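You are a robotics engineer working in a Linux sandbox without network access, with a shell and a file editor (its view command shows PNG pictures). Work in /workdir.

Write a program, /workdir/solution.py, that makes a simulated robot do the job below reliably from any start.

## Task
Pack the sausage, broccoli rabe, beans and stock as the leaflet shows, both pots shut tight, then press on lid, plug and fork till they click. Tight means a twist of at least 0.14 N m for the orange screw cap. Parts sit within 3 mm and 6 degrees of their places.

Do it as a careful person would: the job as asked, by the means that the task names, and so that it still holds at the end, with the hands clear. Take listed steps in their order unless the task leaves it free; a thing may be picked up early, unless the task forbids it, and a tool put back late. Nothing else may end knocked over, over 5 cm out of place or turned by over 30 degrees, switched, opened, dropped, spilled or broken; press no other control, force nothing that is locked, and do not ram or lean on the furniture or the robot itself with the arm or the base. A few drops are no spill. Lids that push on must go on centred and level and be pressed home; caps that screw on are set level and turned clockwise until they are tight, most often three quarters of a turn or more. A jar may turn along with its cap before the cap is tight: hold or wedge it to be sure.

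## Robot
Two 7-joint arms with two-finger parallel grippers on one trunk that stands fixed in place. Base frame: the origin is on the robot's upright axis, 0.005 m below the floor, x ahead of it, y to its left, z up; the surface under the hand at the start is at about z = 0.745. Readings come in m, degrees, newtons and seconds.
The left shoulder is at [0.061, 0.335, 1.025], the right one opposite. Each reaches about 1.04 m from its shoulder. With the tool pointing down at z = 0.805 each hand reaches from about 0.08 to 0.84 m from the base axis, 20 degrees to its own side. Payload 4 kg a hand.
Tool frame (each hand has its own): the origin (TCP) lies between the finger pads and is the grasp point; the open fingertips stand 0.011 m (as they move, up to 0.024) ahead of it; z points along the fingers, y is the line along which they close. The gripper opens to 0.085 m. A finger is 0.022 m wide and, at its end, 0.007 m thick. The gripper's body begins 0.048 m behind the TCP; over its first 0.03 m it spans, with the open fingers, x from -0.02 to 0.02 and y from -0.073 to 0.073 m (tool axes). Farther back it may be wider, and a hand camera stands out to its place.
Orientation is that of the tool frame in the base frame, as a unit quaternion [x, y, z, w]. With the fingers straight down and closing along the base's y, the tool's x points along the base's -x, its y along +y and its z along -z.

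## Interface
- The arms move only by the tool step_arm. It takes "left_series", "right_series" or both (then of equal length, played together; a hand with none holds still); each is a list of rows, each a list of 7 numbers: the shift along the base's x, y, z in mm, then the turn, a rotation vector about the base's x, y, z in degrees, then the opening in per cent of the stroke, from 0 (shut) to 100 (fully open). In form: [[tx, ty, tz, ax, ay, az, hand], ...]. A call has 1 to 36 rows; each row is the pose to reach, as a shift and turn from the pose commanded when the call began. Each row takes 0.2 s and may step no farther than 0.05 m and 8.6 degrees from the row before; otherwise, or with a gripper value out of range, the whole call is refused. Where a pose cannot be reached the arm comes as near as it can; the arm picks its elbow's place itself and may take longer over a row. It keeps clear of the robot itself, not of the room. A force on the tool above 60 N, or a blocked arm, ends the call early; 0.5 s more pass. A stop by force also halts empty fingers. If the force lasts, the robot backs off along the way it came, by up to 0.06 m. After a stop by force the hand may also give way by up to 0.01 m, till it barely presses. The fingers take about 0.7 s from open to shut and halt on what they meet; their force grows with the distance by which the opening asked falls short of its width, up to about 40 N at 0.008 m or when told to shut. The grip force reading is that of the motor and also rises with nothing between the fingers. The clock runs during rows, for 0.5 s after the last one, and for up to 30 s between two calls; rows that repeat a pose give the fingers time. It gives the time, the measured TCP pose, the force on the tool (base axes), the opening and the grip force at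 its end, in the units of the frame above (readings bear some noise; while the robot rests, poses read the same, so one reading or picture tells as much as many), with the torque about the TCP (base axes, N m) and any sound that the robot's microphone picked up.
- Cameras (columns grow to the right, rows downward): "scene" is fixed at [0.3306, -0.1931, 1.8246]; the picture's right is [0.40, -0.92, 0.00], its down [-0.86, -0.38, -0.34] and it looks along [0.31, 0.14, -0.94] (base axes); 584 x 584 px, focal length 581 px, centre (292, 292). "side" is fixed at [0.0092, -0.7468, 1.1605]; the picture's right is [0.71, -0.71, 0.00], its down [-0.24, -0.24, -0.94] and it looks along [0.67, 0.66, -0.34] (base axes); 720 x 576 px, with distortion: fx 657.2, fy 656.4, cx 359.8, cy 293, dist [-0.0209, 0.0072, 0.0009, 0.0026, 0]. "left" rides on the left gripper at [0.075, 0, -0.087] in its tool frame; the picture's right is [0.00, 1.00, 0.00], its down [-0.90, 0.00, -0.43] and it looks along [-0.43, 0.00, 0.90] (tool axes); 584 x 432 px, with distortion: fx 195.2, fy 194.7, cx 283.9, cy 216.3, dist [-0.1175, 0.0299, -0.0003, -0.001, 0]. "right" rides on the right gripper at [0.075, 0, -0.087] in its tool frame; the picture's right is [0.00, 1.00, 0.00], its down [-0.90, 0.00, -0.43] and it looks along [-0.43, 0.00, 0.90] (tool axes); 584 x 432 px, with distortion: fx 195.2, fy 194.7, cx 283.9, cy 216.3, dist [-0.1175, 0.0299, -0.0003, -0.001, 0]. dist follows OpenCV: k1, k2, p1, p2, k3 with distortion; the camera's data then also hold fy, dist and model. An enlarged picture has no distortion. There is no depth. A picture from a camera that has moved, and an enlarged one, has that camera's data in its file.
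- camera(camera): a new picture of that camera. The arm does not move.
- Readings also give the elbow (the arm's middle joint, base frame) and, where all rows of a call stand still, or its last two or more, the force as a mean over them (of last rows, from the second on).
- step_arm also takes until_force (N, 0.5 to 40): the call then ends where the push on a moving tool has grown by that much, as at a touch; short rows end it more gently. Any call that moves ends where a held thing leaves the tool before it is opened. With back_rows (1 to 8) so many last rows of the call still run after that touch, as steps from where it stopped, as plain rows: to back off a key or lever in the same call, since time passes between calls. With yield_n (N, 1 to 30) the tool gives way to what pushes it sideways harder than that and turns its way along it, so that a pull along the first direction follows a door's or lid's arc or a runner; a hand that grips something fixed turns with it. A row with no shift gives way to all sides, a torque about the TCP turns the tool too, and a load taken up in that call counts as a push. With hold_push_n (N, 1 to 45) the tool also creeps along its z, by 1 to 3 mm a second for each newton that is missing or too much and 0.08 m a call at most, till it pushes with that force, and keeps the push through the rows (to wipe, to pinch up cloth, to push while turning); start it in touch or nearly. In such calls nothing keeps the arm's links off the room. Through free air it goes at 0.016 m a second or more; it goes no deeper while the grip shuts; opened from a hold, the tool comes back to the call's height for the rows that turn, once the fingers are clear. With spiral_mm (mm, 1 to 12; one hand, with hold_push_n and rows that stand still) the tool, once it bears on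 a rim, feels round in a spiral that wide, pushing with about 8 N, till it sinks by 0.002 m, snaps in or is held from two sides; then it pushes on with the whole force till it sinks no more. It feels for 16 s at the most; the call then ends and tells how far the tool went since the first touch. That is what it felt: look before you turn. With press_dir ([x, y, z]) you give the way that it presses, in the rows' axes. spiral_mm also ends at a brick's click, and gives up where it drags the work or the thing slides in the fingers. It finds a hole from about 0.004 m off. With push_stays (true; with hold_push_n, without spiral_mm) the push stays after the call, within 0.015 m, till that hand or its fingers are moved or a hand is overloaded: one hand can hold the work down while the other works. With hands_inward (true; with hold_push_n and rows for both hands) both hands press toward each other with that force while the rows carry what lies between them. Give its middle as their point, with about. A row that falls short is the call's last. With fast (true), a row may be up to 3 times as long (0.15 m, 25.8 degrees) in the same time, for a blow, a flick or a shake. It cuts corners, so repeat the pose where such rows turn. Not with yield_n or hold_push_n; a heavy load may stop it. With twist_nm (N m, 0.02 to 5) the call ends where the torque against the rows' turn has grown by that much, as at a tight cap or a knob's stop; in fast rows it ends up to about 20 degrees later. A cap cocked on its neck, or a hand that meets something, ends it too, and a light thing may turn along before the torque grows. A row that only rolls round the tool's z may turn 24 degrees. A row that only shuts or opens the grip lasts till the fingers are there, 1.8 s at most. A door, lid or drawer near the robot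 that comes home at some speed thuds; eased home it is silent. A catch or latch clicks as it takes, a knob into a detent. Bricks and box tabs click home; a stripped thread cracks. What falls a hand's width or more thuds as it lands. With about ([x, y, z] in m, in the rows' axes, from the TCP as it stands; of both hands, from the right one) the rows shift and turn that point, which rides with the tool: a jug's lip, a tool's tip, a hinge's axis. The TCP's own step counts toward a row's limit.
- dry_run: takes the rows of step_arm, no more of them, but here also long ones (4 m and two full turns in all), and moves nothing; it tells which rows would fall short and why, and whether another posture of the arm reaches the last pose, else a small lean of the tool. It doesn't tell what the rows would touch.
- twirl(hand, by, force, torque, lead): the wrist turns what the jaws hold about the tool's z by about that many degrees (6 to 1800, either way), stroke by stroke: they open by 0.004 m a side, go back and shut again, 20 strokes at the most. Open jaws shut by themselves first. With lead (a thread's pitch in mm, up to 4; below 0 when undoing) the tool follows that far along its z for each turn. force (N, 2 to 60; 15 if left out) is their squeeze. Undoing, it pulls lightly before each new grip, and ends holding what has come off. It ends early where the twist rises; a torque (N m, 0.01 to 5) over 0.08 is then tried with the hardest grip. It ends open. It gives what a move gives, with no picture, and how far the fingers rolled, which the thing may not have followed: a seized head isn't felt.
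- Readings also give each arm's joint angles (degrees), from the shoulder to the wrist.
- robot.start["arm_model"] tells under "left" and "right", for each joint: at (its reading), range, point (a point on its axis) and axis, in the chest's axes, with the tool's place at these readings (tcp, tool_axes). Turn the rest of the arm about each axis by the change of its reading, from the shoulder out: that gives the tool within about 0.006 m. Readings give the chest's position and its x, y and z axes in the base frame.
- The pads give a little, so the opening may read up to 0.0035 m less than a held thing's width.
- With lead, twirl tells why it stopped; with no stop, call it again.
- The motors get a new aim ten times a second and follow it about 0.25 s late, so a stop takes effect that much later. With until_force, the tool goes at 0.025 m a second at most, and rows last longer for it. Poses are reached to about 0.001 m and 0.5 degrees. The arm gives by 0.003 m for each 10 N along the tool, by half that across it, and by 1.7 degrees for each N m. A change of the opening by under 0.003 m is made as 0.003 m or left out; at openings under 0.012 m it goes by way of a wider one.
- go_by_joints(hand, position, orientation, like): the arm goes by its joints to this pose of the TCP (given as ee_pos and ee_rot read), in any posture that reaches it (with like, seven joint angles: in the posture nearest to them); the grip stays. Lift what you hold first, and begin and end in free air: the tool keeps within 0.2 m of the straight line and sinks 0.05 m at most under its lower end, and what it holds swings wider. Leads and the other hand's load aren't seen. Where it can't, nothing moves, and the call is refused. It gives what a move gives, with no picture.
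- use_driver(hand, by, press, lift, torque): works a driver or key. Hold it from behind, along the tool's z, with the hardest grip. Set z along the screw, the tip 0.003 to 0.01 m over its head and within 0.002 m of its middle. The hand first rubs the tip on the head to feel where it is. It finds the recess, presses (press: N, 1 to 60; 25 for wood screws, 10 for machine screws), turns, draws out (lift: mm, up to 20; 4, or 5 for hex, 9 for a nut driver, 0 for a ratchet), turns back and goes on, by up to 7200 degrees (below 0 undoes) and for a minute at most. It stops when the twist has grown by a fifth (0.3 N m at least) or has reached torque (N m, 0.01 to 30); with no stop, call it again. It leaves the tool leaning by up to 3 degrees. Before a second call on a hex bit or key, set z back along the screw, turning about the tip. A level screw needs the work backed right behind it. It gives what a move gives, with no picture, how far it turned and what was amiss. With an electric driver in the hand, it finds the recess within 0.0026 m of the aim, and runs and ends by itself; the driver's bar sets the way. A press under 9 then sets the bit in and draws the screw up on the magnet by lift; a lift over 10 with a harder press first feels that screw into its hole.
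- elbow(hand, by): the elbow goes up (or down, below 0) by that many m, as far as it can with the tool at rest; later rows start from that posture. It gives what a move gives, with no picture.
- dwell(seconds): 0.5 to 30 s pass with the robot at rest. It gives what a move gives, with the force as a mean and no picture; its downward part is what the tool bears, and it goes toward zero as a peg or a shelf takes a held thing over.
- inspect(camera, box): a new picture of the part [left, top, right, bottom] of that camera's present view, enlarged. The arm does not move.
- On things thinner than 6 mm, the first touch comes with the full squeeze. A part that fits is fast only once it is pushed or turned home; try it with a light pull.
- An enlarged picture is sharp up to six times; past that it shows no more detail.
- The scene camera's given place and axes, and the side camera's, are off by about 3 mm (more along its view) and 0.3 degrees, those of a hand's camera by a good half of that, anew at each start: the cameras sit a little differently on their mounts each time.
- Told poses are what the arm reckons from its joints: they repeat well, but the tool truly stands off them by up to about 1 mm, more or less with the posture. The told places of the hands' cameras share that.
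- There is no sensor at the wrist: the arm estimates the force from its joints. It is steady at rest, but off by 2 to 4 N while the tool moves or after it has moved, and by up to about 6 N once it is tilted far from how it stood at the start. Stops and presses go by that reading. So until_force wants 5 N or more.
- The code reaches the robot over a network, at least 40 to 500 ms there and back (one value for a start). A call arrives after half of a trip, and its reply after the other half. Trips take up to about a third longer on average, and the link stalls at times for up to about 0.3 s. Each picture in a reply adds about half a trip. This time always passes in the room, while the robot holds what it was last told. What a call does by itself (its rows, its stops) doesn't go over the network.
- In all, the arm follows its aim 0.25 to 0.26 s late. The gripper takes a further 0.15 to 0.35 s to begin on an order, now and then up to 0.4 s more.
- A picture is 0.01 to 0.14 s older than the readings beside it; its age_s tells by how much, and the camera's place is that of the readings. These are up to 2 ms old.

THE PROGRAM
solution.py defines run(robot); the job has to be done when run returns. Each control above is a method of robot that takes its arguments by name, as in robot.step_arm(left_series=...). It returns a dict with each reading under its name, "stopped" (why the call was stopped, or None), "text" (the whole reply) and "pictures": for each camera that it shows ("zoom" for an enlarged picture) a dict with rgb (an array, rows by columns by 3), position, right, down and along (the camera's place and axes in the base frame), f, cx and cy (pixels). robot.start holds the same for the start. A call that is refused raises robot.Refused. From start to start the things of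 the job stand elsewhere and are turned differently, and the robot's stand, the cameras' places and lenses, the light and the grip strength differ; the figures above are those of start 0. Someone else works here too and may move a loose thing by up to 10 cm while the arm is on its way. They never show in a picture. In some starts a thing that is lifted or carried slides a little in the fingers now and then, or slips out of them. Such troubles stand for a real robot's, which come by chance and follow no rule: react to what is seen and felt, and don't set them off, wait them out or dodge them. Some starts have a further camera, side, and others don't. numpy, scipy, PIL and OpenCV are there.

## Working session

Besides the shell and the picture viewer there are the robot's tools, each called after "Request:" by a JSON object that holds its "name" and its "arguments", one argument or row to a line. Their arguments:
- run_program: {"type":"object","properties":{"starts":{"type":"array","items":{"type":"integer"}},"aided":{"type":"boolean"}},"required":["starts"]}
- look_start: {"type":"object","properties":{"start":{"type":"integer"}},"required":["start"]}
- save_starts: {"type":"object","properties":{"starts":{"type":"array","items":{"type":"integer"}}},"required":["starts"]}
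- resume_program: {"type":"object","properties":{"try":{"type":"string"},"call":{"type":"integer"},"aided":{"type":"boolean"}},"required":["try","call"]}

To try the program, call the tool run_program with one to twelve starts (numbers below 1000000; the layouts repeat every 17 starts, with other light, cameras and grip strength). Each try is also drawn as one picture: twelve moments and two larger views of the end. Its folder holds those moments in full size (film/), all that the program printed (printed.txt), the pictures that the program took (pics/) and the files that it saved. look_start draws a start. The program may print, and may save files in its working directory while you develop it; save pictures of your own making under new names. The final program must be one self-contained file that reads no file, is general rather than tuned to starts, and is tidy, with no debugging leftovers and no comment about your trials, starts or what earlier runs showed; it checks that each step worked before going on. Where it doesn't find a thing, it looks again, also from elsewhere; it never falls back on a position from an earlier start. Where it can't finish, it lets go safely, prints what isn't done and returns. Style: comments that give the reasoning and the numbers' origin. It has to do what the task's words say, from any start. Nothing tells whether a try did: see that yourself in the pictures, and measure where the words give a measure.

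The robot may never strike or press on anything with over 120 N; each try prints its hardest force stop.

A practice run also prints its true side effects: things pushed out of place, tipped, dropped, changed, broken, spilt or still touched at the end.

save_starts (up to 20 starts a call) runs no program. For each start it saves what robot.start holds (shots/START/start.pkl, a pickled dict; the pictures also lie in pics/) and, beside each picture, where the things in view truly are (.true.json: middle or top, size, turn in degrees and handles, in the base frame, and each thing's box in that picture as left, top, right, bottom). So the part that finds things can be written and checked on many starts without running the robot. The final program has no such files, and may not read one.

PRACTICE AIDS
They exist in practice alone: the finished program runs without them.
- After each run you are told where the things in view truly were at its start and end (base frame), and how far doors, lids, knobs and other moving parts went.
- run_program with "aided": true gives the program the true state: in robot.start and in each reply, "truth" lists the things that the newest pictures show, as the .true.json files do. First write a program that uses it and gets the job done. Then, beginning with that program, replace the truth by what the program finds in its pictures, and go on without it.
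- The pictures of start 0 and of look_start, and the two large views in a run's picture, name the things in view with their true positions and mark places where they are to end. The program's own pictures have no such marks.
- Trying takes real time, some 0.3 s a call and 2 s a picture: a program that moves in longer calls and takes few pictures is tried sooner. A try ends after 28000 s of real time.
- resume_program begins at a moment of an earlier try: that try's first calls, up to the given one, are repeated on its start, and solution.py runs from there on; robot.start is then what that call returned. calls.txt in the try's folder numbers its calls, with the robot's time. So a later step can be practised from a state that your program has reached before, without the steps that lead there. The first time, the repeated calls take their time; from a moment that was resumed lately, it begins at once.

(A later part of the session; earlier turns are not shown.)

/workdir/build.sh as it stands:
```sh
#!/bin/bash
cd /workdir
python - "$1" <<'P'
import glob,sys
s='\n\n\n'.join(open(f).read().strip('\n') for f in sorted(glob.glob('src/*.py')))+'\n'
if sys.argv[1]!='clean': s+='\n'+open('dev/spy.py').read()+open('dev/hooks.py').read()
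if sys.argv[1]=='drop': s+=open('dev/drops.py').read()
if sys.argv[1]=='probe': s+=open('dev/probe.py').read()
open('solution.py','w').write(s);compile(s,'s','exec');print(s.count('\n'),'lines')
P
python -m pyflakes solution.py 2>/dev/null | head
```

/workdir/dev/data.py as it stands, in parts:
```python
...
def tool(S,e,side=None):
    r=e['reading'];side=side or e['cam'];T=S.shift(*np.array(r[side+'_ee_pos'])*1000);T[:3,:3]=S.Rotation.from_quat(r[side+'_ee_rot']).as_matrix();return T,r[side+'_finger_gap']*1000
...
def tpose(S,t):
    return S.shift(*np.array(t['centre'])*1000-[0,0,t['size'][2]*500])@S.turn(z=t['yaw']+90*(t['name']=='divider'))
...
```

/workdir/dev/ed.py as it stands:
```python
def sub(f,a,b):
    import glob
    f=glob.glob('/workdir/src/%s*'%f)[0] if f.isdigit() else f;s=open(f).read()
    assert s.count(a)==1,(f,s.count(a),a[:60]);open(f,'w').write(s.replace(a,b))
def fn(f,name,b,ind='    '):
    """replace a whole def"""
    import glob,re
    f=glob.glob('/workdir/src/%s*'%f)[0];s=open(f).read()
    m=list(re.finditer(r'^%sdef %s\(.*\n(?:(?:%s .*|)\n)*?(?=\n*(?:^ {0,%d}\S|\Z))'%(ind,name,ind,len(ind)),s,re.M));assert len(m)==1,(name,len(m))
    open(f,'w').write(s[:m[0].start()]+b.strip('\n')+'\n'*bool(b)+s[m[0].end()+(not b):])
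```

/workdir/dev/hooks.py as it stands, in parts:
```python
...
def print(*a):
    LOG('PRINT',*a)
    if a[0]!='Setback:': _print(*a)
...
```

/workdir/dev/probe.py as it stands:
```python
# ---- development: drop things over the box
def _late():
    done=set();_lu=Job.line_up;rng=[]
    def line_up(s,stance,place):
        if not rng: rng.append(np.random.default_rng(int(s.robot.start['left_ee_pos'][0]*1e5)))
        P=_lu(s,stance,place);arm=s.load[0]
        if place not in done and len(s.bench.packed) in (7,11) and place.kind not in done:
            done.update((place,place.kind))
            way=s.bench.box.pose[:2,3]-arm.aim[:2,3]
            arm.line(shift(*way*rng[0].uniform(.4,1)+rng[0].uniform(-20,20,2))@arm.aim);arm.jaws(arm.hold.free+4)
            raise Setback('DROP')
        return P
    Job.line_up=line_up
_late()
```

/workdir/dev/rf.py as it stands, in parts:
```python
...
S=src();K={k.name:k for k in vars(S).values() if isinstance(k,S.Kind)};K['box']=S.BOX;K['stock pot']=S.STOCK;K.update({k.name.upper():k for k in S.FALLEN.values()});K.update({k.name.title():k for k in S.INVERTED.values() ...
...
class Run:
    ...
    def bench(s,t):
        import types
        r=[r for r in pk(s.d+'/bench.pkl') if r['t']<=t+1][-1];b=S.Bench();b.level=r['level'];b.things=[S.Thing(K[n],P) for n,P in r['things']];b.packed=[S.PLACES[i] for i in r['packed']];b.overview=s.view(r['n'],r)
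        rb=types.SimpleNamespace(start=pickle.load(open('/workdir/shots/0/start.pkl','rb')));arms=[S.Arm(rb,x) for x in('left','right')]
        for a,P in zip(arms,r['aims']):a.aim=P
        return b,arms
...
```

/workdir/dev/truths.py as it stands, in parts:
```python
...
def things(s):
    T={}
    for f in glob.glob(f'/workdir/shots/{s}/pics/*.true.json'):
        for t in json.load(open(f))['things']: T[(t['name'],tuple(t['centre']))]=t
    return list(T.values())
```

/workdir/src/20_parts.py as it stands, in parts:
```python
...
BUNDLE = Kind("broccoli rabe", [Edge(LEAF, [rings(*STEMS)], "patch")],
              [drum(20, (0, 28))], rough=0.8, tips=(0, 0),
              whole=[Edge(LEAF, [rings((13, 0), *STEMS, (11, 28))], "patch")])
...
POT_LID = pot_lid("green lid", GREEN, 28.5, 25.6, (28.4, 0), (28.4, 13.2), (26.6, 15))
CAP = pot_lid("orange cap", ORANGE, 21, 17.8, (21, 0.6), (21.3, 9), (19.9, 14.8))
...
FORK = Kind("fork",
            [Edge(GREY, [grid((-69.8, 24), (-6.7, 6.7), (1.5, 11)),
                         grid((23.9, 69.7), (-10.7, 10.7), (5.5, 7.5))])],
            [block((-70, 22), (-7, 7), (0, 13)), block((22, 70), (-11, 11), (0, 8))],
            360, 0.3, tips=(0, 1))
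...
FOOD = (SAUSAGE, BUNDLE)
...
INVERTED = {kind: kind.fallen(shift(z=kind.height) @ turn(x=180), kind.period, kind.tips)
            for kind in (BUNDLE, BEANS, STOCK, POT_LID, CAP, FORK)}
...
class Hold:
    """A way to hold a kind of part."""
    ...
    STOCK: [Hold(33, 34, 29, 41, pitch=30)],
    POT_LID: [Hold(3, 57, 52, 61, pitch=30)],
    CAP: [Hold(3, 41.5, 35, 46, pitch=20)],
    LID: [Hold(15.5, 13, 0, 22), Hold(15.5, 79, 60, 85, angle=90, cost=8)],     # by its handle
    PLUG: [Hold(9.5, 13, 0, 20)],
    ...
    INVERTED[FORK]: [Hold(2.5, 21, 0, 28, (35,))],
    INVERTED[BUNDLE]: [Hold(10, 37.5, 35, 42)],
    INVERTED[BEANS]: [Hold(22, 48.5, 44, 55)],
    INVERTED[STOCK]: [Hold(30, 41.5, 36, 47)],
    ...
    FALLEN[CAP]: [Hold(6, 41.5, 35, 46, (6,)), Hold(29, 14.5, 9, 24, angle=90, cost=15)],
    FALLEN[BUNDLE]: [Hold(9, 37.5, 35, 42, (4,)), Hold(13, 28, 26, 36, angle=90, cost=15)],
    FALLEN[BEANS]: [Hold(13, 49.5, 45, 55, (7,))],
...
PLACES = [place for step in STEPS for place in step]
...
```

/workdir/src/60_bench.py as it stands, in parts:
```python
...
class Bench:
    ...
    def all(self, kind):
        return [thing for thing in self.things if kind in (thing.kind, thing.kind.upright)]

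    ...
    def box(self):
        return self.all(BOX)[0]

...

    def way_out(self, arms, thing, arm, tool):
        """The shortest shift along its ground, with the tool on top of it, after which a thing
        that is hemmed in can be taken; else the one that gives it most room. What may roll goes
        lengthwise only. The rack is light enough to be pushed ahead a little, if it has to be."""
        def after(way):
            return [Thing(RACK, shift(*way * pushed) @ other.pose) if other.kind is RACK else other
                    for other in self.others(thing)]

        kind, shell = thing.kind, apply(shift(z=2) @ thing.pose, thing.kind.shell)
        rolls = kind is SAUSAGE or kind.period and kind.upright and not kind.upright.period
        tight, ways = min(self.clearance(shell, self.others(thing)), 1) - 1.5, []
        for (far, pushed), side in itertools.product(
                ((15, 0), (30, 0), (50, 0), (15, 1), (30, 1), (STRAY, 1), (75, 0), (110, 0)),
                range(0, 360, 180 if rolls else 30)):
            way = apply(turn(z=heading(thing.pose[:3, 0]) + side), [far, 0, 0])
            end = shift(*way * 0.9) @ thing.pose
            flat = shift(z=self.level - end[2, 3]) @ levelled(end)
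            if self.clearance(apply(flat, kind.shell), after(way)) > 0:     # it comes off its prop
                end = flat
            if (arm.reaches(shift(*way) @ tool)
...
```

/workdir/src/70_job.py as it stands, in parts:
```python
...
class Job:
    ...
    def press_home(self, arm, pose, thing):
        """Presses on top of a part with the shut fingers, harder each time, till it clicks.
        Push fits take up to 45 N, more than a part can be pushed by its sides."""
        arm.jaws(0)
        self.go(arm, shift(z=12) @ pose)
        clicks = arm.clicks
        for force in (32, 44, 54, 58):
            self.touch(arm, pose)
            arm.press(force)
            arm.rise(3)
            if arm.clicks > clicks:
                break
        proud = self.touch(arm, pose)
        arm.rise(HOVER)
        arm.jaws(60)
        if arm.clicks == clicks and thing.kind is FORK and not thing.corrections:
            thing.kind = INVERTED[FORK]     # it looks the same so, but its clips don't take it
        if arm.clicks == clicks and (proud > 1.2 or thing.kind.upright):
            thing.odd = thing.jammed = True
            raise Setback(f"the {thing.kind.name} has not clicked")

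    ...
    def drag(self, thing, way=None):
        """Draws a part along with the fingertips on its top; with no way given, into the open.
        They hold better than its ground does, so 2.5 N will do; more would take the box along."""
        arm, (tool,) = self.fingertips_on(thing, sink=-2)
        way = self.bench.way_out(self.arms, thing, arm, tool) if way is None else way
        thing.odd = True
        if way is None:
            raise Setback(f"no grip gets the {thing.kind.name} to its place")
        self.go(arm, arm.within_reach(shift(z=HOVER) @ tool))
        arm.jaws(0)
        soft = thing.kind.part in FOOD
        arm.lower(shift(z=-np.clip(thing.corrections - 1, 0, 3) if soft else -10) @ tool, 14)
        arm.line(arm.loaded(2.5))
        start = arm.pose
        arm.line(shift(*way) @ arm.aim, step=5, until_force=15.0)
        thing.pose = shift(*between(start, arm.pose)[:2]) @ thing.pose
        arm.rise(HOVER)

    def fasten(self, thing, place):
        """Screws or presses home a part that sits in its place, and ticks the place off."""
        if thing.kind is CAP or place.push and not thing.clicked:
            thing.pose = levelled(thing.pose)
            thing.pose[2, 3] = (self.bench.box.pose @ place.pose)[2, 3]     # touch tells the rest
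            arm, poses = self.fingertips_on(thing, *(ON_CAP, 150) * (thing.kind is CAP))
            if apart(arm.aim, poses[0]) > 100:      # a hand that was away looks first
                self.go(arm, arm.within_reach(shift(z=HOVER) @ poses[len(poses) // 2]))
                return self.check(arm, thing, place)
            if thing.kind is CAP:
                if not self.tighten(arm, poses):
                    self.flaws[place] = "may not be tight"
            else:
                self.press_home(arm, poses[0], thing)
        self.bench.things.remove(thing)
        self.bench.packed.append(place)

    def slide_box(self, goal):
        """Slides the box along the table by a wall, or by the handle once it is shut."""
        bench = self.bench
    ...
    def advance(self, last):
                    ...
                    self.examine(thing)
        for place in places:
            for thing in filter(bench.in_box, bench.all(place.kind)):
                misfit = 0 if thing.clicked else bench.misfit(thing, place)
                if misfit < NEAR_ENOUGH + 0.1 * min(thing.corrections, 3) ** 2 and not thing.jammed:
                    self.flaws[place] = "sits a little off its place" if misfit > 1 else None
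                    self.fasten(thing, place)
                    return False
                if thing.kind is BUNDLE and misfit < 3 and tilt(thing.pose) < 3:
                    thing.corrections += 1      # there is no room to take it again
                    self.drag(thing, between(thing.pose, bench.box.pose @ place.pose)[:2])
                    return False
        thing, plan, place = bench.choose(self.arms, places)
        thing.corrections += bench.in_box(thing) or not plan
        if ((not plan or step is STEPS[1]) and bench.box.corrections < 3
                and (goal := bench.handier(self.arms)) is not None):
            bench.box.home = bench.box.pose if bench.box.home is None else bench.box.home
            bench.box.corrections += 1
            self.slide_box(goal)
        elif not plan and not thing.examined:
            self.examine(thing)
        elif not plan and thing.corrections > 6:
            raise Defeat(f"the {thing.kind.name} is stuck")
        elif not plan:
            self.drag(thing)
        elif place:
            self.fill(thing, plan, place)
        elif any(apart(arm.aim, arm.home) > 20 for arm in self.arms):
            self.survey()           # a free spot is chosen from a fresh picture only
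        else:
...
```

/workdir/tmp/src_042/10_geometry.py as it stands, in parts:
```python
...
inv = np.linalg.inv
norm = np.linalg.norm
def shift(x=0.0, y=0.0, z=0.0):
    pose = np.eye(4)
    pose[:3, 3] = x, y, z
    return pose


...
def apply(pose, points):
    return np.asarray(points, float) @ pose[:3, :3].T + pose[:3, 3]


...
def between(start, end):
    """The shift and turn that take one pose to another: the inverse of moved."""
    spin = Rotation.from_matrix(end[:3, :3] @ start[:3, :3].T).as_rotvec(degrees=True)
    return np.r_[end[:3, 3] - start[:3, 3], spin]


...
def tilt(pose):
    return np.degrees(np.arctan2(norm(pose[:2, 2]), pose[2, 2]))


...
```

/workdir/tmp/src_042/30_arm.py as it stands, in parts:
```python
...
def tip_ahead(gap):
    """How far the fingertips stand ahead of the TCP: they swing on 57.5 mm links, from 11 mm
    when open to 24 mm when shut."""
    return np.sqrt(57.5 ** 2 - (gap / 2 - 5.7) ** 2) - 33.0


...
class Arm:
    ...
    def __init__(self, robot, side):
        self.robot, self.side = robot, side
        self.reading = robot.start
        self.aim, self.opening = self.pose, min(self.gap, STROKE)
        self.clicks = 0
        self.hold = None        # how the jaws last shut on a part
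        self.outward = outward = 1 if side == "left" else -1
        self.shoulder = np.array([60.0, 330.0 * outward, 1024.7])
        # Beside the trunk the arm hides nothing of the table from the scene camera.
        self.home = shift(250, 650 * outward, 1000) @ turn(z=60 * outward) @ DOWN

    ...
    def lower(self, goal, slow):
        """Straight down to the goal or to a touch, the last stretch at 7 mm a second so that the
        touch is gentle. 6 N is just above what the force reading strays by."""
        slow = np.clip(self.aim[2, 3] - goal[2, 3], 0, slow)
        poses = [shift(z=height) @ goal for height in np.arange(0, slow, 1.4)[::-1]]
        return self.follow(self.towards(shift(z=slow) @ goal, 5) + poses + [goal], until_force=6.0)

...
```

```bash
cd /workdir/dev; export OMP_NUM_THREADS=1; for p in 024 025 027 032 034 035 040 041 048 049; do python sum.py $p 2>/dev/null | python -c "
import sys,re
n=0
for l in sys.stdin:
    n+=1
    for m in re.finditer(r'(\w\w\w)/[lr]\d+ \[\d+ SLIP (\d+)\]( \(\d+ thud[^)]*\))?( k)?( E:\S+ \S+ \S+)?',l): print(m[1],m[2],(m[5] or '').replace(' E:',''),end='; ')
print('| n',n)"; done
```

```text
div 11 ; sto 4 ; box 5 ; sau 7 ; | n 8
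| n 7
gre 10 gre(z0 e2 t5/0).; gre 11 gre(z12 e1 t0/0)..=0.4; bro 12 BRO(z0 e3 t90/103); sau 11 sau(z39 e1 t56/56)...; bro 16 BRO(z5 e1 t90/103); | n 12
div 5 div(z4 e1 t0/0).....; bro 8 bro(z12 e1 t0/0).; sau 14 sau(z38 e1 t42/59)..; sto 6 STO(z-1 e1 t91/88).; ora 10 ora(z-1 e2 t0/0)...; | n 12
sau 11 sau(z12 e1 t18/20).; gre 5 gre(z0 e1 t0/0)..; box 5 box(z-0 e1 t0/0).; | n 12
bro 6 bro(z-0 e0 t0/0); bro 9 bro(z-0 e1 t0/0)...; gre 10 gre(z0 e1 t0/0)..; plu 15 plu(z1 e2 t33/29); bro 7 bro(z11 e2 t0/0).; | n 8
div 19 DIV(z29 e1 t84/85); sau 5 sau(z12 e0 t0/0).; bro 14 bro(z8 e1 t25/37).; div 24 div(z31 e1 t20/20)....; bro 8 bro(z-1 e1 t0/0).; bea 5 bea(z-0 e1 t0/0)......; | n 12
bea 11 bea(z52). gre/l3 [692; sau 8 sau(z12)... bro/l0=0.6 bro/r1; div 22 DIV(z14) DIV/l22 HAND=0.1.; bro 18 bro(z0).... (695 left; div 7 DIV(z17) DIV/r10 HAND=0.1; | n 12
bro 20 bro(z29 e2 t0/14); div 6 div(z5 e1 t2/6); div 10 div(z22 e10 t12/4); | n 7
div 5 div(z6 e3 t1/0).; div 7 div(z6 e2 t2/6); bro 18 bro(z1 e1 t0/0).; | n 7
```

```bash
cd /workdir/dev; export OMP_NUM_THREADS=1; cat > dg.py <<'E'
"""dg.py RUN name t0: true place (box axes) of a part at each examine, and the drags between"""
from rf import *
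for run in sys.argv[2:]:
  R=Run(run);last=None;print(run);hs=[]
  for e in R.L:
    if e['tag']=='drag' and e['name']=='step_arm':
        s='left' if 'left_series' in e['args'] else 'right';P,g=tool(S,e,s);hs.append((S.apply(P,[0,0,S.tip_ahead(g)]),e['reading'][s+'_wrist_force'][2],S.tilt(P)))
    if e['tag']=='examine' and e['truth']:
        B=[t for t in e['truth'] if t['name']=='supper box']
        if not B: continue
        B=S.inv(tpose(S,B[0]));T=[np.r_[S.apply(B,np.array(t['centre'])*1000),t['tilt']] for t in e['truth'] if sys.argv[1] in t['name']]
        if len(hs)>3:
            a,b=S.apply(B,hs[-3][0]),S.apply(B,hs[-2][0])
            if T and last: print('  %d'%e['reading']['time_s'],'was',min(last,key=lambda t:S.norm(t[:2]-a[:2])),'tip',a,'F %.1f p%d'%(hs[-3][1]-hs[-5][1],180-hs[-3][2]),'way',(b-a),'now',min(T,key=lambda t:S.norm(t[:2]-a[:2])))
        hs=[];last=T or last
E
python dg.py brocc 049_start5048 049_start5045 049_start5070 049_start5113 049_start5016| sed 's/  */ /g'
```

```text
049_start5048
 617 was [ 5.8 62. 18. 180. ] tip [ 6.2 62.7 31.6] F -1.4 p0 way [ 8.2 -13.3 -0.2] now [ 5.8 62. 18. 180. ]
 671 was [ 5.8 62. 18. 180. ] tip [ 6.1 61.9 31.3] F -0.7 p0 way [ 7.8 -11.9 -0.3] now [ 7.7 55.2 18. 180. ]
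 726 was [ 7.7 55.2 18. 180. ] tip [ 8.2 56.2 31. ] F 3.1 p0 way [12.5 -7.9 -0.1] now [ 19.1 48.9 18. 180. ]
 782 was [ 19.1 48.9 18. 180. ] tip [17.8 45.9 30.7] F 3.9 p0 way [13.8 25.6 0.1] now [ 28.3 65.5 18. 180. ]
 836 was [ 28.3 65.5 18. 180. ] tip [33.9 62.7 31. ] F 3.5 p0 way [-10.7 5.2 -0.3] now [ 21.4 65. 18. 180. ]
 891 was [ 21.4 65. 18. 180. ] tip [26.1 63.1 30.7] F 3.8 p0 way [-11.7 5.8 0.1] now [ 14.4 64.8 18. 180. ]
049_start5045
 602 was [285.1 119.8 14. 0. ] tip [21.5 61.3 33.1] F 0.1 p10 way [ 1.6 1.2 -0.4] now [18.3 52.5 18. 0. ]
 793 was [ 15.8 -65.2 18. 180. ] tip [ 16.4 -64.9 31. ] F -1.6 p0 way [ 2.5 14.6 0.1] now [ 16.2 -63.3 18. 180. ]
 848 was [ 16.2 -63.3 18. 180. ] tip [ 16.5 -63.6 31. ] F -1.0 p0 way [ 2.9 14.9 -0.5] now [ 18.7 -50.5 18. 180. ]
 902 was [ 18.7 -50.5 18. 180. ] tip [ 19.6 -50.2 30.7] F 5.1 p0 way [ -9. -10.1 -0.2] now [ 10.5 -61.1 18. 180. ]
 957 was [ 10.5 -61.1 18. 180. ] tip [ 11.1 -60.1 30.5] F 5.3 p0 way [ 8.6 10.1 -0.2] now [ 18.7 -50.5 18. 180. ]
 1019 was [ 18.7 -50.5 18. 180. ] tip [ 19.8 -49.4 30.4] F 6.5 p0 way [ -8.3 -11.4 0. ] now [ 10.1 -63.1 18. 180. ]
049_start5070
 548 was [-260.6 186.6 14. 0. ] tip [15.7 51.1 32.2] F 2.7 p0 way [ 2. 2.8 -0.2] now [19.1 56. 18. 0. ]
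 820 was [ 13.1 -63.1 24. 102. ] tip [ 12.6 -65. 43.2] F 0.0 p0 way [ 5. 14.5 0. ] now [ 15.6 -57.5 24. 84. ]
 982 was [ 15.6 -57.5 24. 84. ] tip [ 15. -56.6 42.1] F 4.4 p0 way [ 4.4 13.1 1.4] now [ 23.1 -39.8 23. 27. ]
049_start5113
 698 was [ 20. -65. 18. 0.] tip [ 20.4 -65.1 31.6] F 2.7 p0 way [ 2.6 14.4 -0.3] now [ 21.7 -51.1 18. 0. ]
 722 was [ 21.7 -51.1 18. 0. ] tip [ 23. -50.4 31.5] F 1.4 p0 way [-2.9 -3.2 -0.1] now [ 18.7 -55.6 18. 0. ]
049_start5016
 725 was [ 5.7 65.2 20. 152. ] tip [ 7.4 72.3 39.1] F -0.5 p19 way [ 8.6 -12.7 0.3] now [ 5.7 65.2 20. 153. ]
 765 was [ 5.7 65.2 20. 153. ] tip [ 7.7 73.4 38.8] F 2.6 p20 way [ 8.3 -13.1 -0.7] now [ 5.7 65.2 20. 155. ]
 806 was [ 5.7 65.2 20. 155. ] tip [13.8 71.6 38.9] F 2.7 p20 way [ 7.5 -13.2 -2.3] now [ 5.7 65.2 20. 155. ]
 848 was [ 5.7 65.2 20. 155. ] tip [ 8. 73.4 37.8] F 2.8 p20 way [ 7.7 -13.2 -1.2] now [ 4.7 65.2 20. 159. ]
 890 was [ 4.7 65.2 20. 159. ] tip [15.3 70.7 38.3] F 4.5 p20 way [ 7.7 -13.2 -2.5] now [ 4.7 66.2 20. 162. ]
 930 was [ 4.7 66.2 20. 162. ] tip [15. 71.3 37.6] F 3.4 p20 way [ 7.8 -13.2 -2.3] now [ 4.7 66.2 20. 166. ]
```

```bash
cd /workdir/dev; cat > _e.py <<'E'
from ed import *
sub('20','''    INVERTED[BUNDLE]: [Hold(10, 37.5, 35, 42)],
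''','''    INVERTED[BUNDLE]: [Hold(10, 37.5, 34, 42), Hold(17, 37.5, 33.5, 41, cost=10)],
''')
sub('20','Hold(13, 28, 26, 36, angle=90, cost=15)]','Hold(16, 28, 25, 31, angle=90, cost=15)]')
sub('20','''    POT_LID: [Hold(3, 57, 52, 61, pitch=30)],
    CAP: [Hold(3, 41.5, 35, 46, pitch=20)],
''','''    POT_LID: [Hold(tip, 57, 52, 61, pitch=30, cost=cost) for tip, cost in ((3, 0), (11.3, 30))],
    CAP: [Hold(tip, 41.5, 35, 46, pitch=20, cost=cost) for tip, cost in ((3, 0), (9, 30))],
''')
sub('60','''        kind, shell = thing.kind, apply(shift(z=2) @ thing.pose, thing.kind.shell)
''','''        kind, shell = thing.kind, apply(shift(z=2) @ thing.pose, thing.kind.shell)
        if (way := self.way_home(thing)) is not None and norm(way) > 2:
            return way
''')
sub('60','''    def way_out(self, arms, thing, arm, tool):
''','''    def way_home(self, thing):
        """For a bundle that lies low in a free place, anyhow: the way to that place's middle."""
        for place in PLACES:
            if place.kind is thing.kind.part is BUNDLE and place not in self.packed:
                way = (apply(self.box.pose @ place.pose, [0, 0, BUNDLE.height / 2])
                       - apply(thing.pose, [0, 0, thing.kind.height / 2]))
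                if norm(way[:2]) < 22 and way[2] > -9:
                    return way[:2]
        return None

    def way_out(self, arms, thing, arm, tool):
''')
sub('70','''                if thing.kind is BUNDLE and misfit < 3 and tilt(thing.pose) < 3:
                    thing.corrections += 1      # there is no room to take it again
                    self.drag(thing, between(thing.pose, bench.box.pose @ place.pose)[:2])
                    return False
''','''        for thing in bench.all(BUNDLE):     # in its place there is hardly room to take it again
            if (thing.kind is BUNDLE and (way := bench.way_home(thing)) is not None
                    and (tilt(thing.pose) < 3 or thing.corrections % 3 < 2)):
                thing.corrections += 1
                self.drag(thing, way)
                return False
''')
sub('70','''        soft = thing.kind.part in FOOD
        arm.lower(shift(z=-np.clip(thing.corrections - 1, 0, 3) if soft else -10) @ tool, 14)
''','''        # Food is not felt for, as a touch takes 6 N; each try goes a little deeper instead.
        depth = np.clip(thing.corrections + (1 if thing.kind.upright else -1), 0, 4)
        arm.lower(shift(z=-depth if thing.kind.part in FOOD else -10) @ tool, 14)
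''')
sub('70','elif not plan and thing.corrections > 6:','elif not plan and thing.corrections > 9:')
sub('70','''        if arm.clicks == clicks and thing.kind is FORK and not thing.corrections:
            thing.kind = INVERTED[FORK]     # it looks the same so, but its clips don't take it
        if arm.clicks == clicks and (proud > 1.2 or thing.kind.upright):
            thing.odd = thing.jammed = True
''','''        # It may have clicked before, as it slipped from the fingers.
        if arm.clicks == clicks and (proud > 1.2 or not any(hand.clicks for hand in self.arms)):
            if thing.kind is FORK and not thing.corrections:
                thing.kind = INVERTED[FORK]     # it looks the same so, but its clips don't take it
            thing.odd = thing.jammed = True
''')
sub('70','''        self.bench.things.remove(thing)
        self.bench.packed.append(place)
''','''        self.bench.things.remove(thing)
        self.bench.packed.append(place)
        for arm in self.arms:
            arm.clicks = 0
''')
sub('30','''        self.clicks = 0
''','''        self.clicks = 0         # heard during its moves since the last part was ticked off
''')
E
python _e.py; grep -n "Food is not felt" -B12 -A10 ../src/70_job.py | head -5; grep -n "for thing in bench.all(BUNDLE)" -B10 -A3 ../src/70_job.py
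```

```text
564-                thing.kind, thing.pose = kind.upright, goal @ kind.rest
565-
566-    def drag(self, thing, way=None):
567-        """Draws a part along with the fingertips on its top; with no way given, into the open.
568-        They hold better than its ground does, so 2.5 N will do; more would take the box along."""
705-            for thing in bench.all(kind):
706-                if thing.odd:
707-                    self.examine(thing)
708-        for place in places:
709-            for thing in filter(bench.in_box, bench.all(place.kind)):
710-                misfit = 0 if thing.clicked else bench.misfit(thing, place)
711-                if misfit < NEAR_ENOUGH + 0.1 * min(thing.corrections, 3) ** 2 and not thing.jammed:
712-                    self.flaws[place] = "sits a little off its place" if misfit > 1 else None
713-                    self.fasten(thing, place)
714-                    return False
715:        for thing in bench.all(BUNDLE):     # in its place there is hardly room to take it again
716-            if (thing.kind is BUNDLE and (way := bench.way_home(thing)) is not None
717-                    and (tilt(thing.pose) < 3 or thing.corrections % 3 < 2)):
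718-                thing.corrections += 1
```

```bash
cd /workdir/dev; cat > _e.py <<'E'
from ed import *
sub('70','''        for thing in bench.all(BUNDLE):     # in its place there is hardly room to take it again
''','''        for thing in bench.all(places[0].kind):     # there is hardly room to take a bundle again
''')
E
python _e.py; sed -i 's/in (7,11)/in (rng[0].integers(5,8),7,11)/' probe.py; cd ..; ./build.sh probe; cp -r src tmp/src_050
```

```text
2623 lines
```

Request:
{"name": "run_program", "arguments": {
  "starts": [5070,5113,5016,5048,5045,5002,5003,5006],
  "aided": true
}}

```text
start 5070: the program ran to its end; ended at 1091 s after 470 calls; force stops 0; side effects: none; picture: runs/050_start5070/film.png
truly, at the start (base frame, m): supper box middle [0.741, 0.306, 0.763], turned 104.0 degrees; divider middle [0.503, 0.309, 0.763], turned 9.0 degrees; divider middle [0.543, 0.315, 0.763], turned 9.0 degrees; browned sausage middle [0.667, 0.076, 0.76], turned 162.0 degrees; broccoli rabe bundle middle [0.943, -0.013, 0.749], turned 117.0 degrees; browned sausage middle [0.54, 0.003, 0.748], turned 79.0 degrees; broccoli rabe bundle middle [0.877, -0.041, 0.761], turned 26.0 degrees; browned sausage middle [0.775, 0.163, 0.748], turned -161.0 degrees; broccoli rabe bundle middle [0.629, -0.017, 0.749], turned -84.0 degrees; white bean pot middle [0.62, 0.174, 0.753], turned 39.0 degrees; chicken stock pot middle [0.574, -0.132, 0.757], turned -92.0 degrees; green pot lid middle [0.65, -0.106, 0.743], turned 108.0 degrees; orange screw cap middle [0.539, 0.176, 0.743], turned 45.0 degrees; box lid middle [0.621, 0.592, 0.752], turned 105.0 degrees; vent plug middle [0.396, 0.573, 0.745], turned 136.0 degrees; travel fork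 middle [0.443, 0.505, 0.742], turned 15.0 degrees
truly, at the end (base frame, m): supper box middle [0.709, 0.332, 0.763], turned 104.0 degrees; divider middle [0.714, 0.318, 0.762], turned 104.0 degrees; divider middle [0.696, 0.383, 0.762], turned 104.0 degrees; browned sausage middle [0.725, 0.261, 0.752], turned 104.0 degrees; broccoli rabe bundle middle [0.746, 0.303, 0.763], turned -110.0 degrees; browned sausage middle [0.673, 0.251, 0.752], turned 104.0 degrees; broccoli rabe bundle middle [0.706, 0.35, 0.753], turned 44.0 degrees; browned sausage middle [0.78, 0.274, 0.752], turned 102.0 degrees; broccoli rabe bundle middle [0.651, 0.337, 0.753], turned -99.0 degrees; white bean pot middle [0.62, 0.174, 0.753], turned 39.0 degrees; chicken stock pot middle [0.574, -0.132, 0.757], turned -92.0 degrees; green pot lid middle [0.65, -0.106, 0.743], turned 108.0 degrees; orange screw cap middle [0.539, 0.176, 0.743], turned 45.0 degrees; box lid middle [0.621, 0.592, 0.752], turned 105.0 degrees; vent plug middle [0.396, 0.573, 0.745], turned 136.0 degrees; travel fork middle [0.443, 0.505, 0.742], turned 15.0 degrees
Not done (the broccoli rabe is stuck): broccoli rabe, bean pot, stock pot, green lid, orange cap, box lid, plug, fork

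start 5113: the program ran to its end; ended at 1101 s after 482 calls; force stops 0; side effects: none; picture: runs/050_start5113/film.png
truly, at the start (base frame, m): supper box middle [0.725, 0.134, 0.777], turned -79.0 degrees; divider middle [0.538, 0.122, 0.777], turned 13.0 degrees; divider middle [0.577, 0.131, 0.777], turned 13.0 degrees; browned sausage middle [0.643, -0.294, 0.769], turned 29.0 degrees; broccoli rabe bundle middle [0.547, -0.314, 0.763], turned -139.0 degrees; browned sausage middle [0.807, -0.281, 0.768], turned 113.0 degrees; broccoli rabe bundle middle [0.81, -0.192, 0.775], turned 102.0 degrees; browned sausage middle [0.622, -0.093, 0.772], turned -142.0 degrees; broccoli rabe bundle middle [0.898, -0.124, 0.763], turned -57.0 degrees; white bean pot middle [0.502, -0.012, 0.767], turned 51.0 degrees; chicken stock pot middle [0.525, -0.101, 0.771], turned 72.0 degrees; green pot lid middle [0.553, -0.196, 0.757], turned -161.0 degrees; orange screw cap middle [0.584, -0.005, 0.757], turned 14.0 degrees; box lid middle [0.637, 0.356, 0.766], turned 11.0 degrees; vent plug middle [0.454, 0.418, 0.759], turned 30.0 degrees; travel fork middle [0.553, 0.499, 0.756], turned -157.0 degrees
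truly, at the end (base frame, m): supper box middle [0.725, 0.133, 0.777], turned -79.0 degrees; divider middle [0.736, 0.081, 0.776], turned 101.0 degrees; divider middle [0.722, 0.148, 0.776], turned 101.0 degrees; browned sausage middle [0.659, 0.191, 0.766], turned 101.0 degrees; broccoli rabe bundle middle [0.733, 0.114, 0.767], turned -159.0 degrees; browned sausage middle [0.766, 0.212, 0.766], turned 101.0 degrees; broccoli rabe bundle middle [0.782, 0.126, 0.767], turned 156.0 degrees; browned sausage middle [0.712, 0.201, 0.766], turned 101.0 degrees; broccoli rabe bundle middle [0.672, 0.107, 0.773], turned -92.0 degrees; white bean pot middle [0.502, -0.012, 0.767], turned 51.0 degrees; chicken stock pot middle [0.525, -0.101, 0.771], turned 72.0 degrees; green pot lid middle [0.553, -0.196, 0.757], turned -161.0 degrees; orange screw cap middle [0.584, -0.005, 0.757], turned 14.0 degrees; box lid middle [0.637, 0.356, 0.766], turned 11.0 degrees; vent plug middle [0.454, 0.418, 0.759], turned 30.0 degrees; travel fork middle [0.553, 0.499, 0.756], turned -157.0 degrees
Not done (the broccoli rabe is stuck): broccoli rabe, bean pot, stock pot, green lid, orange cap, box lid, plug, fork

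start 5016: the program ran to its end; ended at 1444 s after 831 calls; force stops 0; side effects: none; picture: runs/050_start5016/film.png
truly, at the start (base frame, m): supper box middle [0.746, 0.083, 0.764], turned -91.0 degrees; divider middle [0.537, 0.128, 0.764], turned -2.0 degrees; divider middle [0.577, 0.127, 0.764], turned -2.0 degrees; browned sausage middle [0.654, -0.27, 0.76], turned -96.0 degrees; broccoli rabe bundle middle [0.596, -0.172, 0.754], turned 77.0 degrees; browned sausage middle [0.564, -0.273, 0.748], turned -178.0 degrees; broccoli rabe bundle middle [0.72, -0.081, 0.755], turned -173.0 degrees; browned sausage middle [0.851, -0.291, 0.748], turned -107.0 degrees; broccoli rabe bundle middle [0.716, -0.158, 0.762], turned 133.0 degrees; white bean pot middle [0.502, -0.001, 0.754], turned -179.0 degrees; chicken stock pot middle [0.562, -0.085, 0.758], turned -176.0 degrees; green pot lid middle [0.557, -0.204, 0.743], turned 174.0 degrees; orange screw cap middle [0.5, -0.13, 0.743], turned -91.0 degrees; box lid middle [0.695, 0.334, 0.753], turned -2.0 degrees; vent plug middle [0.47, 0.277, 0.744], turned -117.0 degrees; travel fork middle [0.502, 0.394, 0.742], turned -87.0 degrees
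truly, at the end (base frame, m): supper box middle [0.746, 0.083, 0.764], turned -91.0 degrees; divider middle [0.745, 0.03, 0.763], turned 89.0 degrees; divider middle [0.747, 0.098, 0.763], turned 89.0 degrees; browned sausage middle [0.694, 0.154, 0.752], turned 88.0 degrees; broccoli rabe bundle middle [0.691, 0.065, 0.754], turned 66.0 degrees; browned sausage middle [0.747, 0.152, 0.752], turned 89.0 degrees; broccoli rabe bundle middle [0.798, 0.064, 0.754], turned 126.0 degrees; browned sausage middle [0.804, 0.151, 0.753], turned -91.0 degrees; broccoli rabe bundle middle [0.746, 0.064, 0.754], turned 179.0 degrees; white bean pot middle [0.784, -0.007, 0.758], turned 150.0 degrees; chicken stock pot middle [0.701, -0.005, 0.762], turned 84.0 degrees; green pot lid middle [0.784, -0.007, 0.774], turned -129.0 degrees; orange screw cap middle [0.701, -0.005, 0.781], turned 80.0 degrees; box lid middle [0.746, 0.083, 0.801], turned -91.0 degrees; vent plug middle [0.793, 0.152, 0.803], turned 102.0 degrees; travel fork middle [0.694, 0.074, 0.803], turned -91.0 degrees

start 5048: the program ran to its end; ended at 1489 s after 781 calls; force stops 0; side effects: none; picture: runs/050_start5048/film.png
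truly, at the start (base frame, m): supper box middle [0.653, 0.156, 0.763], turned -61.0 degrees; divider middle [0.464, 0.127, 0.763], turned 11.0 degrees; divider middle [0.503, 0.135, 0.763], turned 11.0 degrees; browned sausage middle [0.729, -0.241, 0.747], turned -164.0 degrees; broccoli rabe bundle middle [0.569, -0.151, 0.749], turned 154.0 degrees; browned sausage middle [0.689, -0.049, 0.759], turned 119.0 degrees; broccoli rabe bundle middle [0.676, -0.188, 0.761], turned -96.0 degrees; browned sausage middle [0.774, -0.018, 0.759], turned 162.0 degrees; broccoli rabe bundle middle [0.858, -0.086, 0.749], turned -149.0 degrees; white bean pot middle [0.523, -0.027, 0.753], turned -15.0 degrees; chicken stock pot middle [0.424, 0.058, 0.757], turned 87.0 degrees; green pot lid middle [0.482, -0.167, 0.742], turned 3.0 degrees; orange screw cap middle [0.579, -0.251, 0.742], turned 108.0 degrees; box lid middle [0.569, 0.446, 0.752], turned 17.0 degrees; vent plug middle [0.402, 0.204, 0.745], turned -102.0 degrees; travel fork middle [0.347, 0.5, 0.741], turned -71.0 degrees
truly, at the end (base frame, m): supper box middle [0.654, 0.157, 0.763], turned -61.0 degrees; divider middle [0.68, 0.11, 0.762], turned 119.0 degrees; divider middle [0.647, 0.17, 0.762], turned 119.0 degrees; browned sausage middle [0.571, 0.192, 0.751], turned -61.0 degrees; broccoli rabe bundle middle [0.615, 0.114, 0.753], turned -177.0 degrees; browned sausage middle [0.621, 0.218, 0.751], turned 119.0 degrees; broccoli rabe bundle middle [0.663, 0.141, 0.753], turned -172.0 degrees; browned sausage middle [0.669, 0.244, 0.751], turned 119.0 degrees; broccoli rabe bundle middle [0.711, 0.167, 0.753], turned -121.0 degrees; white bean pot middle [0.732, 0.098, 0.757], turned -9.0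 degrees; chicken stock pot middle [0.66, 0.058, 0.761], turned 10.0 degrees; green pot lid middle [0.732, 0.098, 0.772], turned 19.0 degrees; orange screw cap middle [0.66, 0.058, 0.78], turned 142.0 degrees; box lid middle [0.654, 0.157, 0.8], turned -61.0 degrees; vent plug middle [0.659, 0.24, 0.802], turned -107.0 degrees; travel fork middle [0.613, 0.123, 0.802], turned -61.0 degrees

start 5045: the program ran to its end; ended at 2301 s after 1088 calls; force stops 0; side effects: none; picture: runs/050_start5045/film.png
truly, at the start (base frame, m): supper box middle [0.725, 0.134, 0.771], turned -79.0 degrees; divider middle [0.538, 0.122, 0.771], turned 13.0 degrees; divider middle [0.577, 0.131, 0.771], turned 13.0 degrees; browned sausage middle [0.643, -0.294, 0.762], turned 29.0 degrees; broccoli rabe bundle middle [0.547, -0.314, 0.757], turned -139.0 degrees; browned sausage middle [0.807, -0.281, 0.762], turned 113.0 degrees; broccoli rabe bundle middle [0.81, -0.192, 0.769], turned 102.0 degrees; browned sausage middle [0.622, -0.093, 0.765], turned -142.0 degrees; broccoli rabe bundle middle [0.898, -0.124, 0.757], turned -57.0 degrees; white bean pot middle [0.502, -0.012, 0.761], turned 51.0 degrees; chicken stock pot middle [0.525, -0.101, 0.765], turned 72.0 degrees; green pot lid middle [0.553, -0.196, 0.75], turned -161.0 degrees; orange screw cap middle [0.584, -0.005, 0.75], turned 14.0 degrees; box lid middle [0.637, 0.356, 0.76], turned 11.0 degrees; vent plug middle [0.454, 0.418, 0.752], turned 30.0 degrees; travel fork middle [0.553, 0.499, 0.749], turned -157.0 degrees
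truly, at the end (base frame, m): supper box middle [0.726, 0.133, 0.771], turned -79.0 degrees; divider middle [0.737, 0.081, 0.77], turned 101.0 degrees; divider middle [0.723, 0.148, 0.77], turned 101.0 degrees; browned sausage middle [0.661, 0.191, 0.759], turned 101.0 degrees; broccoli rabe bundle middle [0.729, 0.114, 0.761], turned -155.0 degrees; browned sausage middle [0.767, 0.212, 0.759], turned 101.0 degrees; broccoli rabe bundle middle [0.784, 0.126, 0.761], turned 155.0 degrees; browned sausage middle [0.715, 0.201, 0.76], turned 101.0 degrees; broccoli rabe bundle middle [0.675, 0.104, 0.761], turned -27.0 degrees; white bean pot middle [0.782, 0.053, 0.765], turned 39.0 degrees; chicken stock pot middle [0.701, 0.037, 0.769], turned -26.0 degrees; green pot lid middle [0.782, 0.053, 0.78], turned -140.0 degrees; orange screw cap middle [0.701, 0.037, 0.788], turned 166.0 degrees; box lid middle [0.726, 0.133, 0.808], turned -79.0 degrees; vent plug middle [0.757, 0.21, 0.809], turned 11.0 degrees; travel fork middle [0.677, 0.113, 0.809], turned -79.0 degrees

start 5002: the program ran to its end; ended at 766 s after 393 calls; force stops 0; side effects: none; picture: runs/050_start5002/film.png
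truly, at the start (base frame, m): supper box middle [0.741, 0.306, 0.765], turned 104.0 degrees; divider middle [0.503, 0.309, 0.765], turned 9.0 degrees; divider middle [0.543, 0.315, 0.765], turned 9.0 degrees; browned sausage middle [0.667, 0.076, 0.761], turned 162.0 degrees; broccoli rabe bundle middle [0.943, -0.013, 0.751], turned 117.0 degrees; browned sausage middle [0.54, 0.003, 0.749], turned 79.0 degrees; broccoli rabe bundle middle [0.877, -0.041, 0.763], turned 26.0 degrees; browned sausage middle [0.775, 0.163, 0.749], turned -161.0 degrees; broccoli rabe bundle middle [0.629, -0.017, 0.751], turned -84.0 degrees; white bean pot middle [0.62, 0.174, 0.755], turned 39.0 degrees; chicken stock pot middle [0.574, -0.132, 0.759], turned -92.0 degrees; green pot lid middle [0.65, -0.106, 0.744], turned 108.0 degrees; orange screw cap middle [0.539, 0.176, 0.744], turned 45.0 degrees; box lid middle [0.621, 0.592, 0.754], turned 105.0 degrees; vent plug middle [0.396, 0.573, 0.747], turned 136.0 degrees; travel fork middle [0.443, 0.505, 0.743], turned 15.0 degrees
truly, at the end (base frame, m): supper box middle [0.709, 0.331, 0.765], turned 103.0 degrees; divider middle [0.712, 0.316, 0.764], turned 103.0 degrees; divider middle [0.696, 0.383, 0.764], turned 103.0 degrees; browned sausage middle [0.725, 0.263, 0.753], turned 103.0 degrees; broccoli rabe bundle middle [0.943, -0.013, 0.751], turned 117.0 degrees; browned sausage middle [0.672, 0.25, 0.753], turned 104.0 degrees; broccoli rabe bundle middle [0.706, 0.333, 0.76], turned 10.0 degrees; browned sausage middle [0.778, 0.274, 0.753], turned 103.0 degrees; broccoli rabe bundle middle [0.653, 0.337, 0.755], turned -83.0 degrees; white bean pot middle [0.62, 0.174, 0.755], turned 39.0 degrees; chicken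 stock pot middle [0.574, -0.132, 0.759], turned -92.0 degrees; green pot lid middle [0.65, -0.106, 0.744], turned 108.0 degrees; orange screw cap middle [0.539, 0.176, 0.744], turned 45.0 degrees; box lid middle [0.621, 0.592, 0.754], turned 105.0 degrees; vent plug middle [0.396, 0.573, 0.747], turned 136.0 degrees; travel fork middle [0.443, 0.505, 0.743], turned 15.0 degrees
Not done (the broccoli rabe is stuck): broccoli rabe, broccoli rabe, bean pot, stock pot, green lid, orange cap, box lid, plug, fork

start 5003: the program ran to its end; ended at 1433 s after 705 calls; force stops 0; side effects: none; picture: runs/050_start5003/film.png
truly, at the start (base frame, m): supper box middle [0.711, 0.108, 0.761], turned -82.0 degrees; divider middle [0.536, 0.086, 0.761], turned -6.0 degrees; divider middle [0.576, 0.081, 0.761], turned -6.0 degrees; browned sausage middle [0.744, -0.259, 0.757], turned 141.0 degrees; broccoli rabe bundle middle [0.493, -0.12, 0.747], turned 143.0 degrees; browned sausage middle [0.913, -0.228, 0.751], turned 154.0 degrees; broccoli rabe bundle middle [0.566, -0.333, 0.747], turned -104.0 degrees; browned sausage middle [0.759, -0.121, 0.757], turned 111.0 degrees; broccoli rabe bundle middle [0.612, -0.173, 0.747], turned 100.0 degrees; white bean pot middle [0.455, 0.134, 0.751], turned -96.0 degrees; chicken stock pot middle [0.545, -0.256, 0.755], turned -2.0 degrees; green pot lid middle [0.608, -0.102, 0.74], turned -180.0 degrees; orange screw cap middle [0.645, -0.245, 0.74], turned 106.0 degrees; box lid middle [0.639, 0.397, 0.75], turned 180.0 degrees; vent plug middle [0.409, 0.387, 0.742], turned 59.0 degrees; travel fork middle [0.466, 0.352, 0.739], turned -87.0 degrees
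truly, at the end (base frame, m): supper box middle [0.711, 0.108, 0.761], turned -82.0 degrees; divider middle [0.719, 0.056, 0.76], turned 98.0 degrees; divider middle [0.708, 0.123, 0.76], turned 98.0 degrees; browned sausage middle [0.647, 0.17, 0.749], turned -82.0 degrees; broccoli rabe bundle middle [0.661, 0.083, 0.751], turned 151.0 degrees; browned sausage middle [0.755, 0.185, 0.749], turned 98.0 degrees; broccoli rabe bundle middle [0.767, 0.098, 0.751], turned 59.0 degrees; browned sausage middle [0.702, 0.177, 0.749], turned 98.0 degrees; broccoli rabe bundle middle [0.714, 0.091, 0.751], turned 149.0 degrees; white bean pot middle [0.763, 0.026, 0.755], turned -120.0 degrees; chicken stock pot middle [0.682, 0.013, 0.759], turned -45.0 degrees; green pot lid middle [0.763, 0.026, 0.77], turned 5.0 degrees; orange screw cap middle [0.682, 0.013, 0.778], turned -104.0 degrees; box lid middle [0.711, 0.108, 0.798], turned -82.0 degrees; vent plug middle [0.746, 0.184, 0.799], turned 43.0 degrees; travel fork middle [0.661, 0.091, 0.799], turned -82.0 degrees

start 5006: the program ran to its end; ended at 1054 s after 392 calls; force stops 0; side effects: none; picture: runs/050_start5006/film.png
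truly, at the start (base frame, m): supper box middle [0.6, -0.017, 0.764], turned -94.0 degrees; divider middle [0.416, 0.028, 0.764], turned 3.0 degrees; divider middle [0.456, 0.03, 0.764], turned 3.0 degrees; browned sausage middle [0.672, -0.262, 0.76], turned -96.0 degrees; broccoli rabe bundle middle [0.468, -0.26, 0.75], turned -99.0 degrees; browned sausage middle [0.598, -0.25, 0.76], turned -73.0 degrees; broccoli rabe bundle middle [0.753, -0.361, 0.75], turned -121.0 degrees; browned sausage middle [0.352, -0.261, 0.748], turned 70.0 degrees; broccoli rabe bundle middle [0.652, -0.356, 0.762], turned 22.0 degrees; white bean pot middle [0.434, -0.135, 0.754], turned -34.0 degrees; chicken stock pot middle [0.349, 0.041, 0.758], turned 7.0 degrees; green pot lid middle [0.439, -0.37, 0.743], turned -132.0 degrees; orange screw cap middle [0.349, -0.387, 0.743], turned 47.0 degrees; box lid middle [0.638, 0.294, 0.753], turned 8.0 degrees; vent plug middle [0.492, 0.142, 0.746], turned 5.0 degrees; travel fork middle [0.422, 0.275, 0.742], turned -94.0 degrees
truly, at the end (base frame, m): supper box middle [0.594, -0.02, 0.764], turned -94.0 degrees; divider middle [0.596, -0.004, 0.763], turned 86.0 degrees; divider middle [0.59, -0.073, 0.763], turned -94.0 degrees; browned sausage middle [0.653, 0.047, 0.752], turned -94.0 degrees; broccoli rabe bundle middle [0.526, -0.047, 0.754], turned -79.0 degrees; browned sausage middle [0.545, 0.054, 0.752], turned 86.0 degrees; broccoli rabe bundle middle [0.556, -0.024, 0.76], turned -74.0 degrees; browned sausage middle [0.599, 0.051, 0.752], turned 86.0 degrees; broccoli rabe bundle middle [0.598, -0.04, 0.754], turned 60.0 degrees; white bean pot middle [0.434, -0.135, 0.754], turned -34.0 degrees; chicken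 stock pot middle [0.349, 0.041, 0.758], turned 7.0 degrees; green pot lid middle [0.439, -0.37, 0.743], turned -132.0 degrees; orange screw cap middle [0.349, -0.387, 0.743], turned 47.0 degrees; box lid middle [0.638, 0.294, 0.753], turned 8.0 degrees; vent plug middle [0.492, 0.142, 0.746], turned 5.0 degrees; travel fork middle [0.422, 0.275, 0.742], turned -94.0 degrees
Not done (the broccoli rabe is stuck): broccoli rabe, bean pot, stock pot, green lid, orange cap, box lid, plug, fork
```

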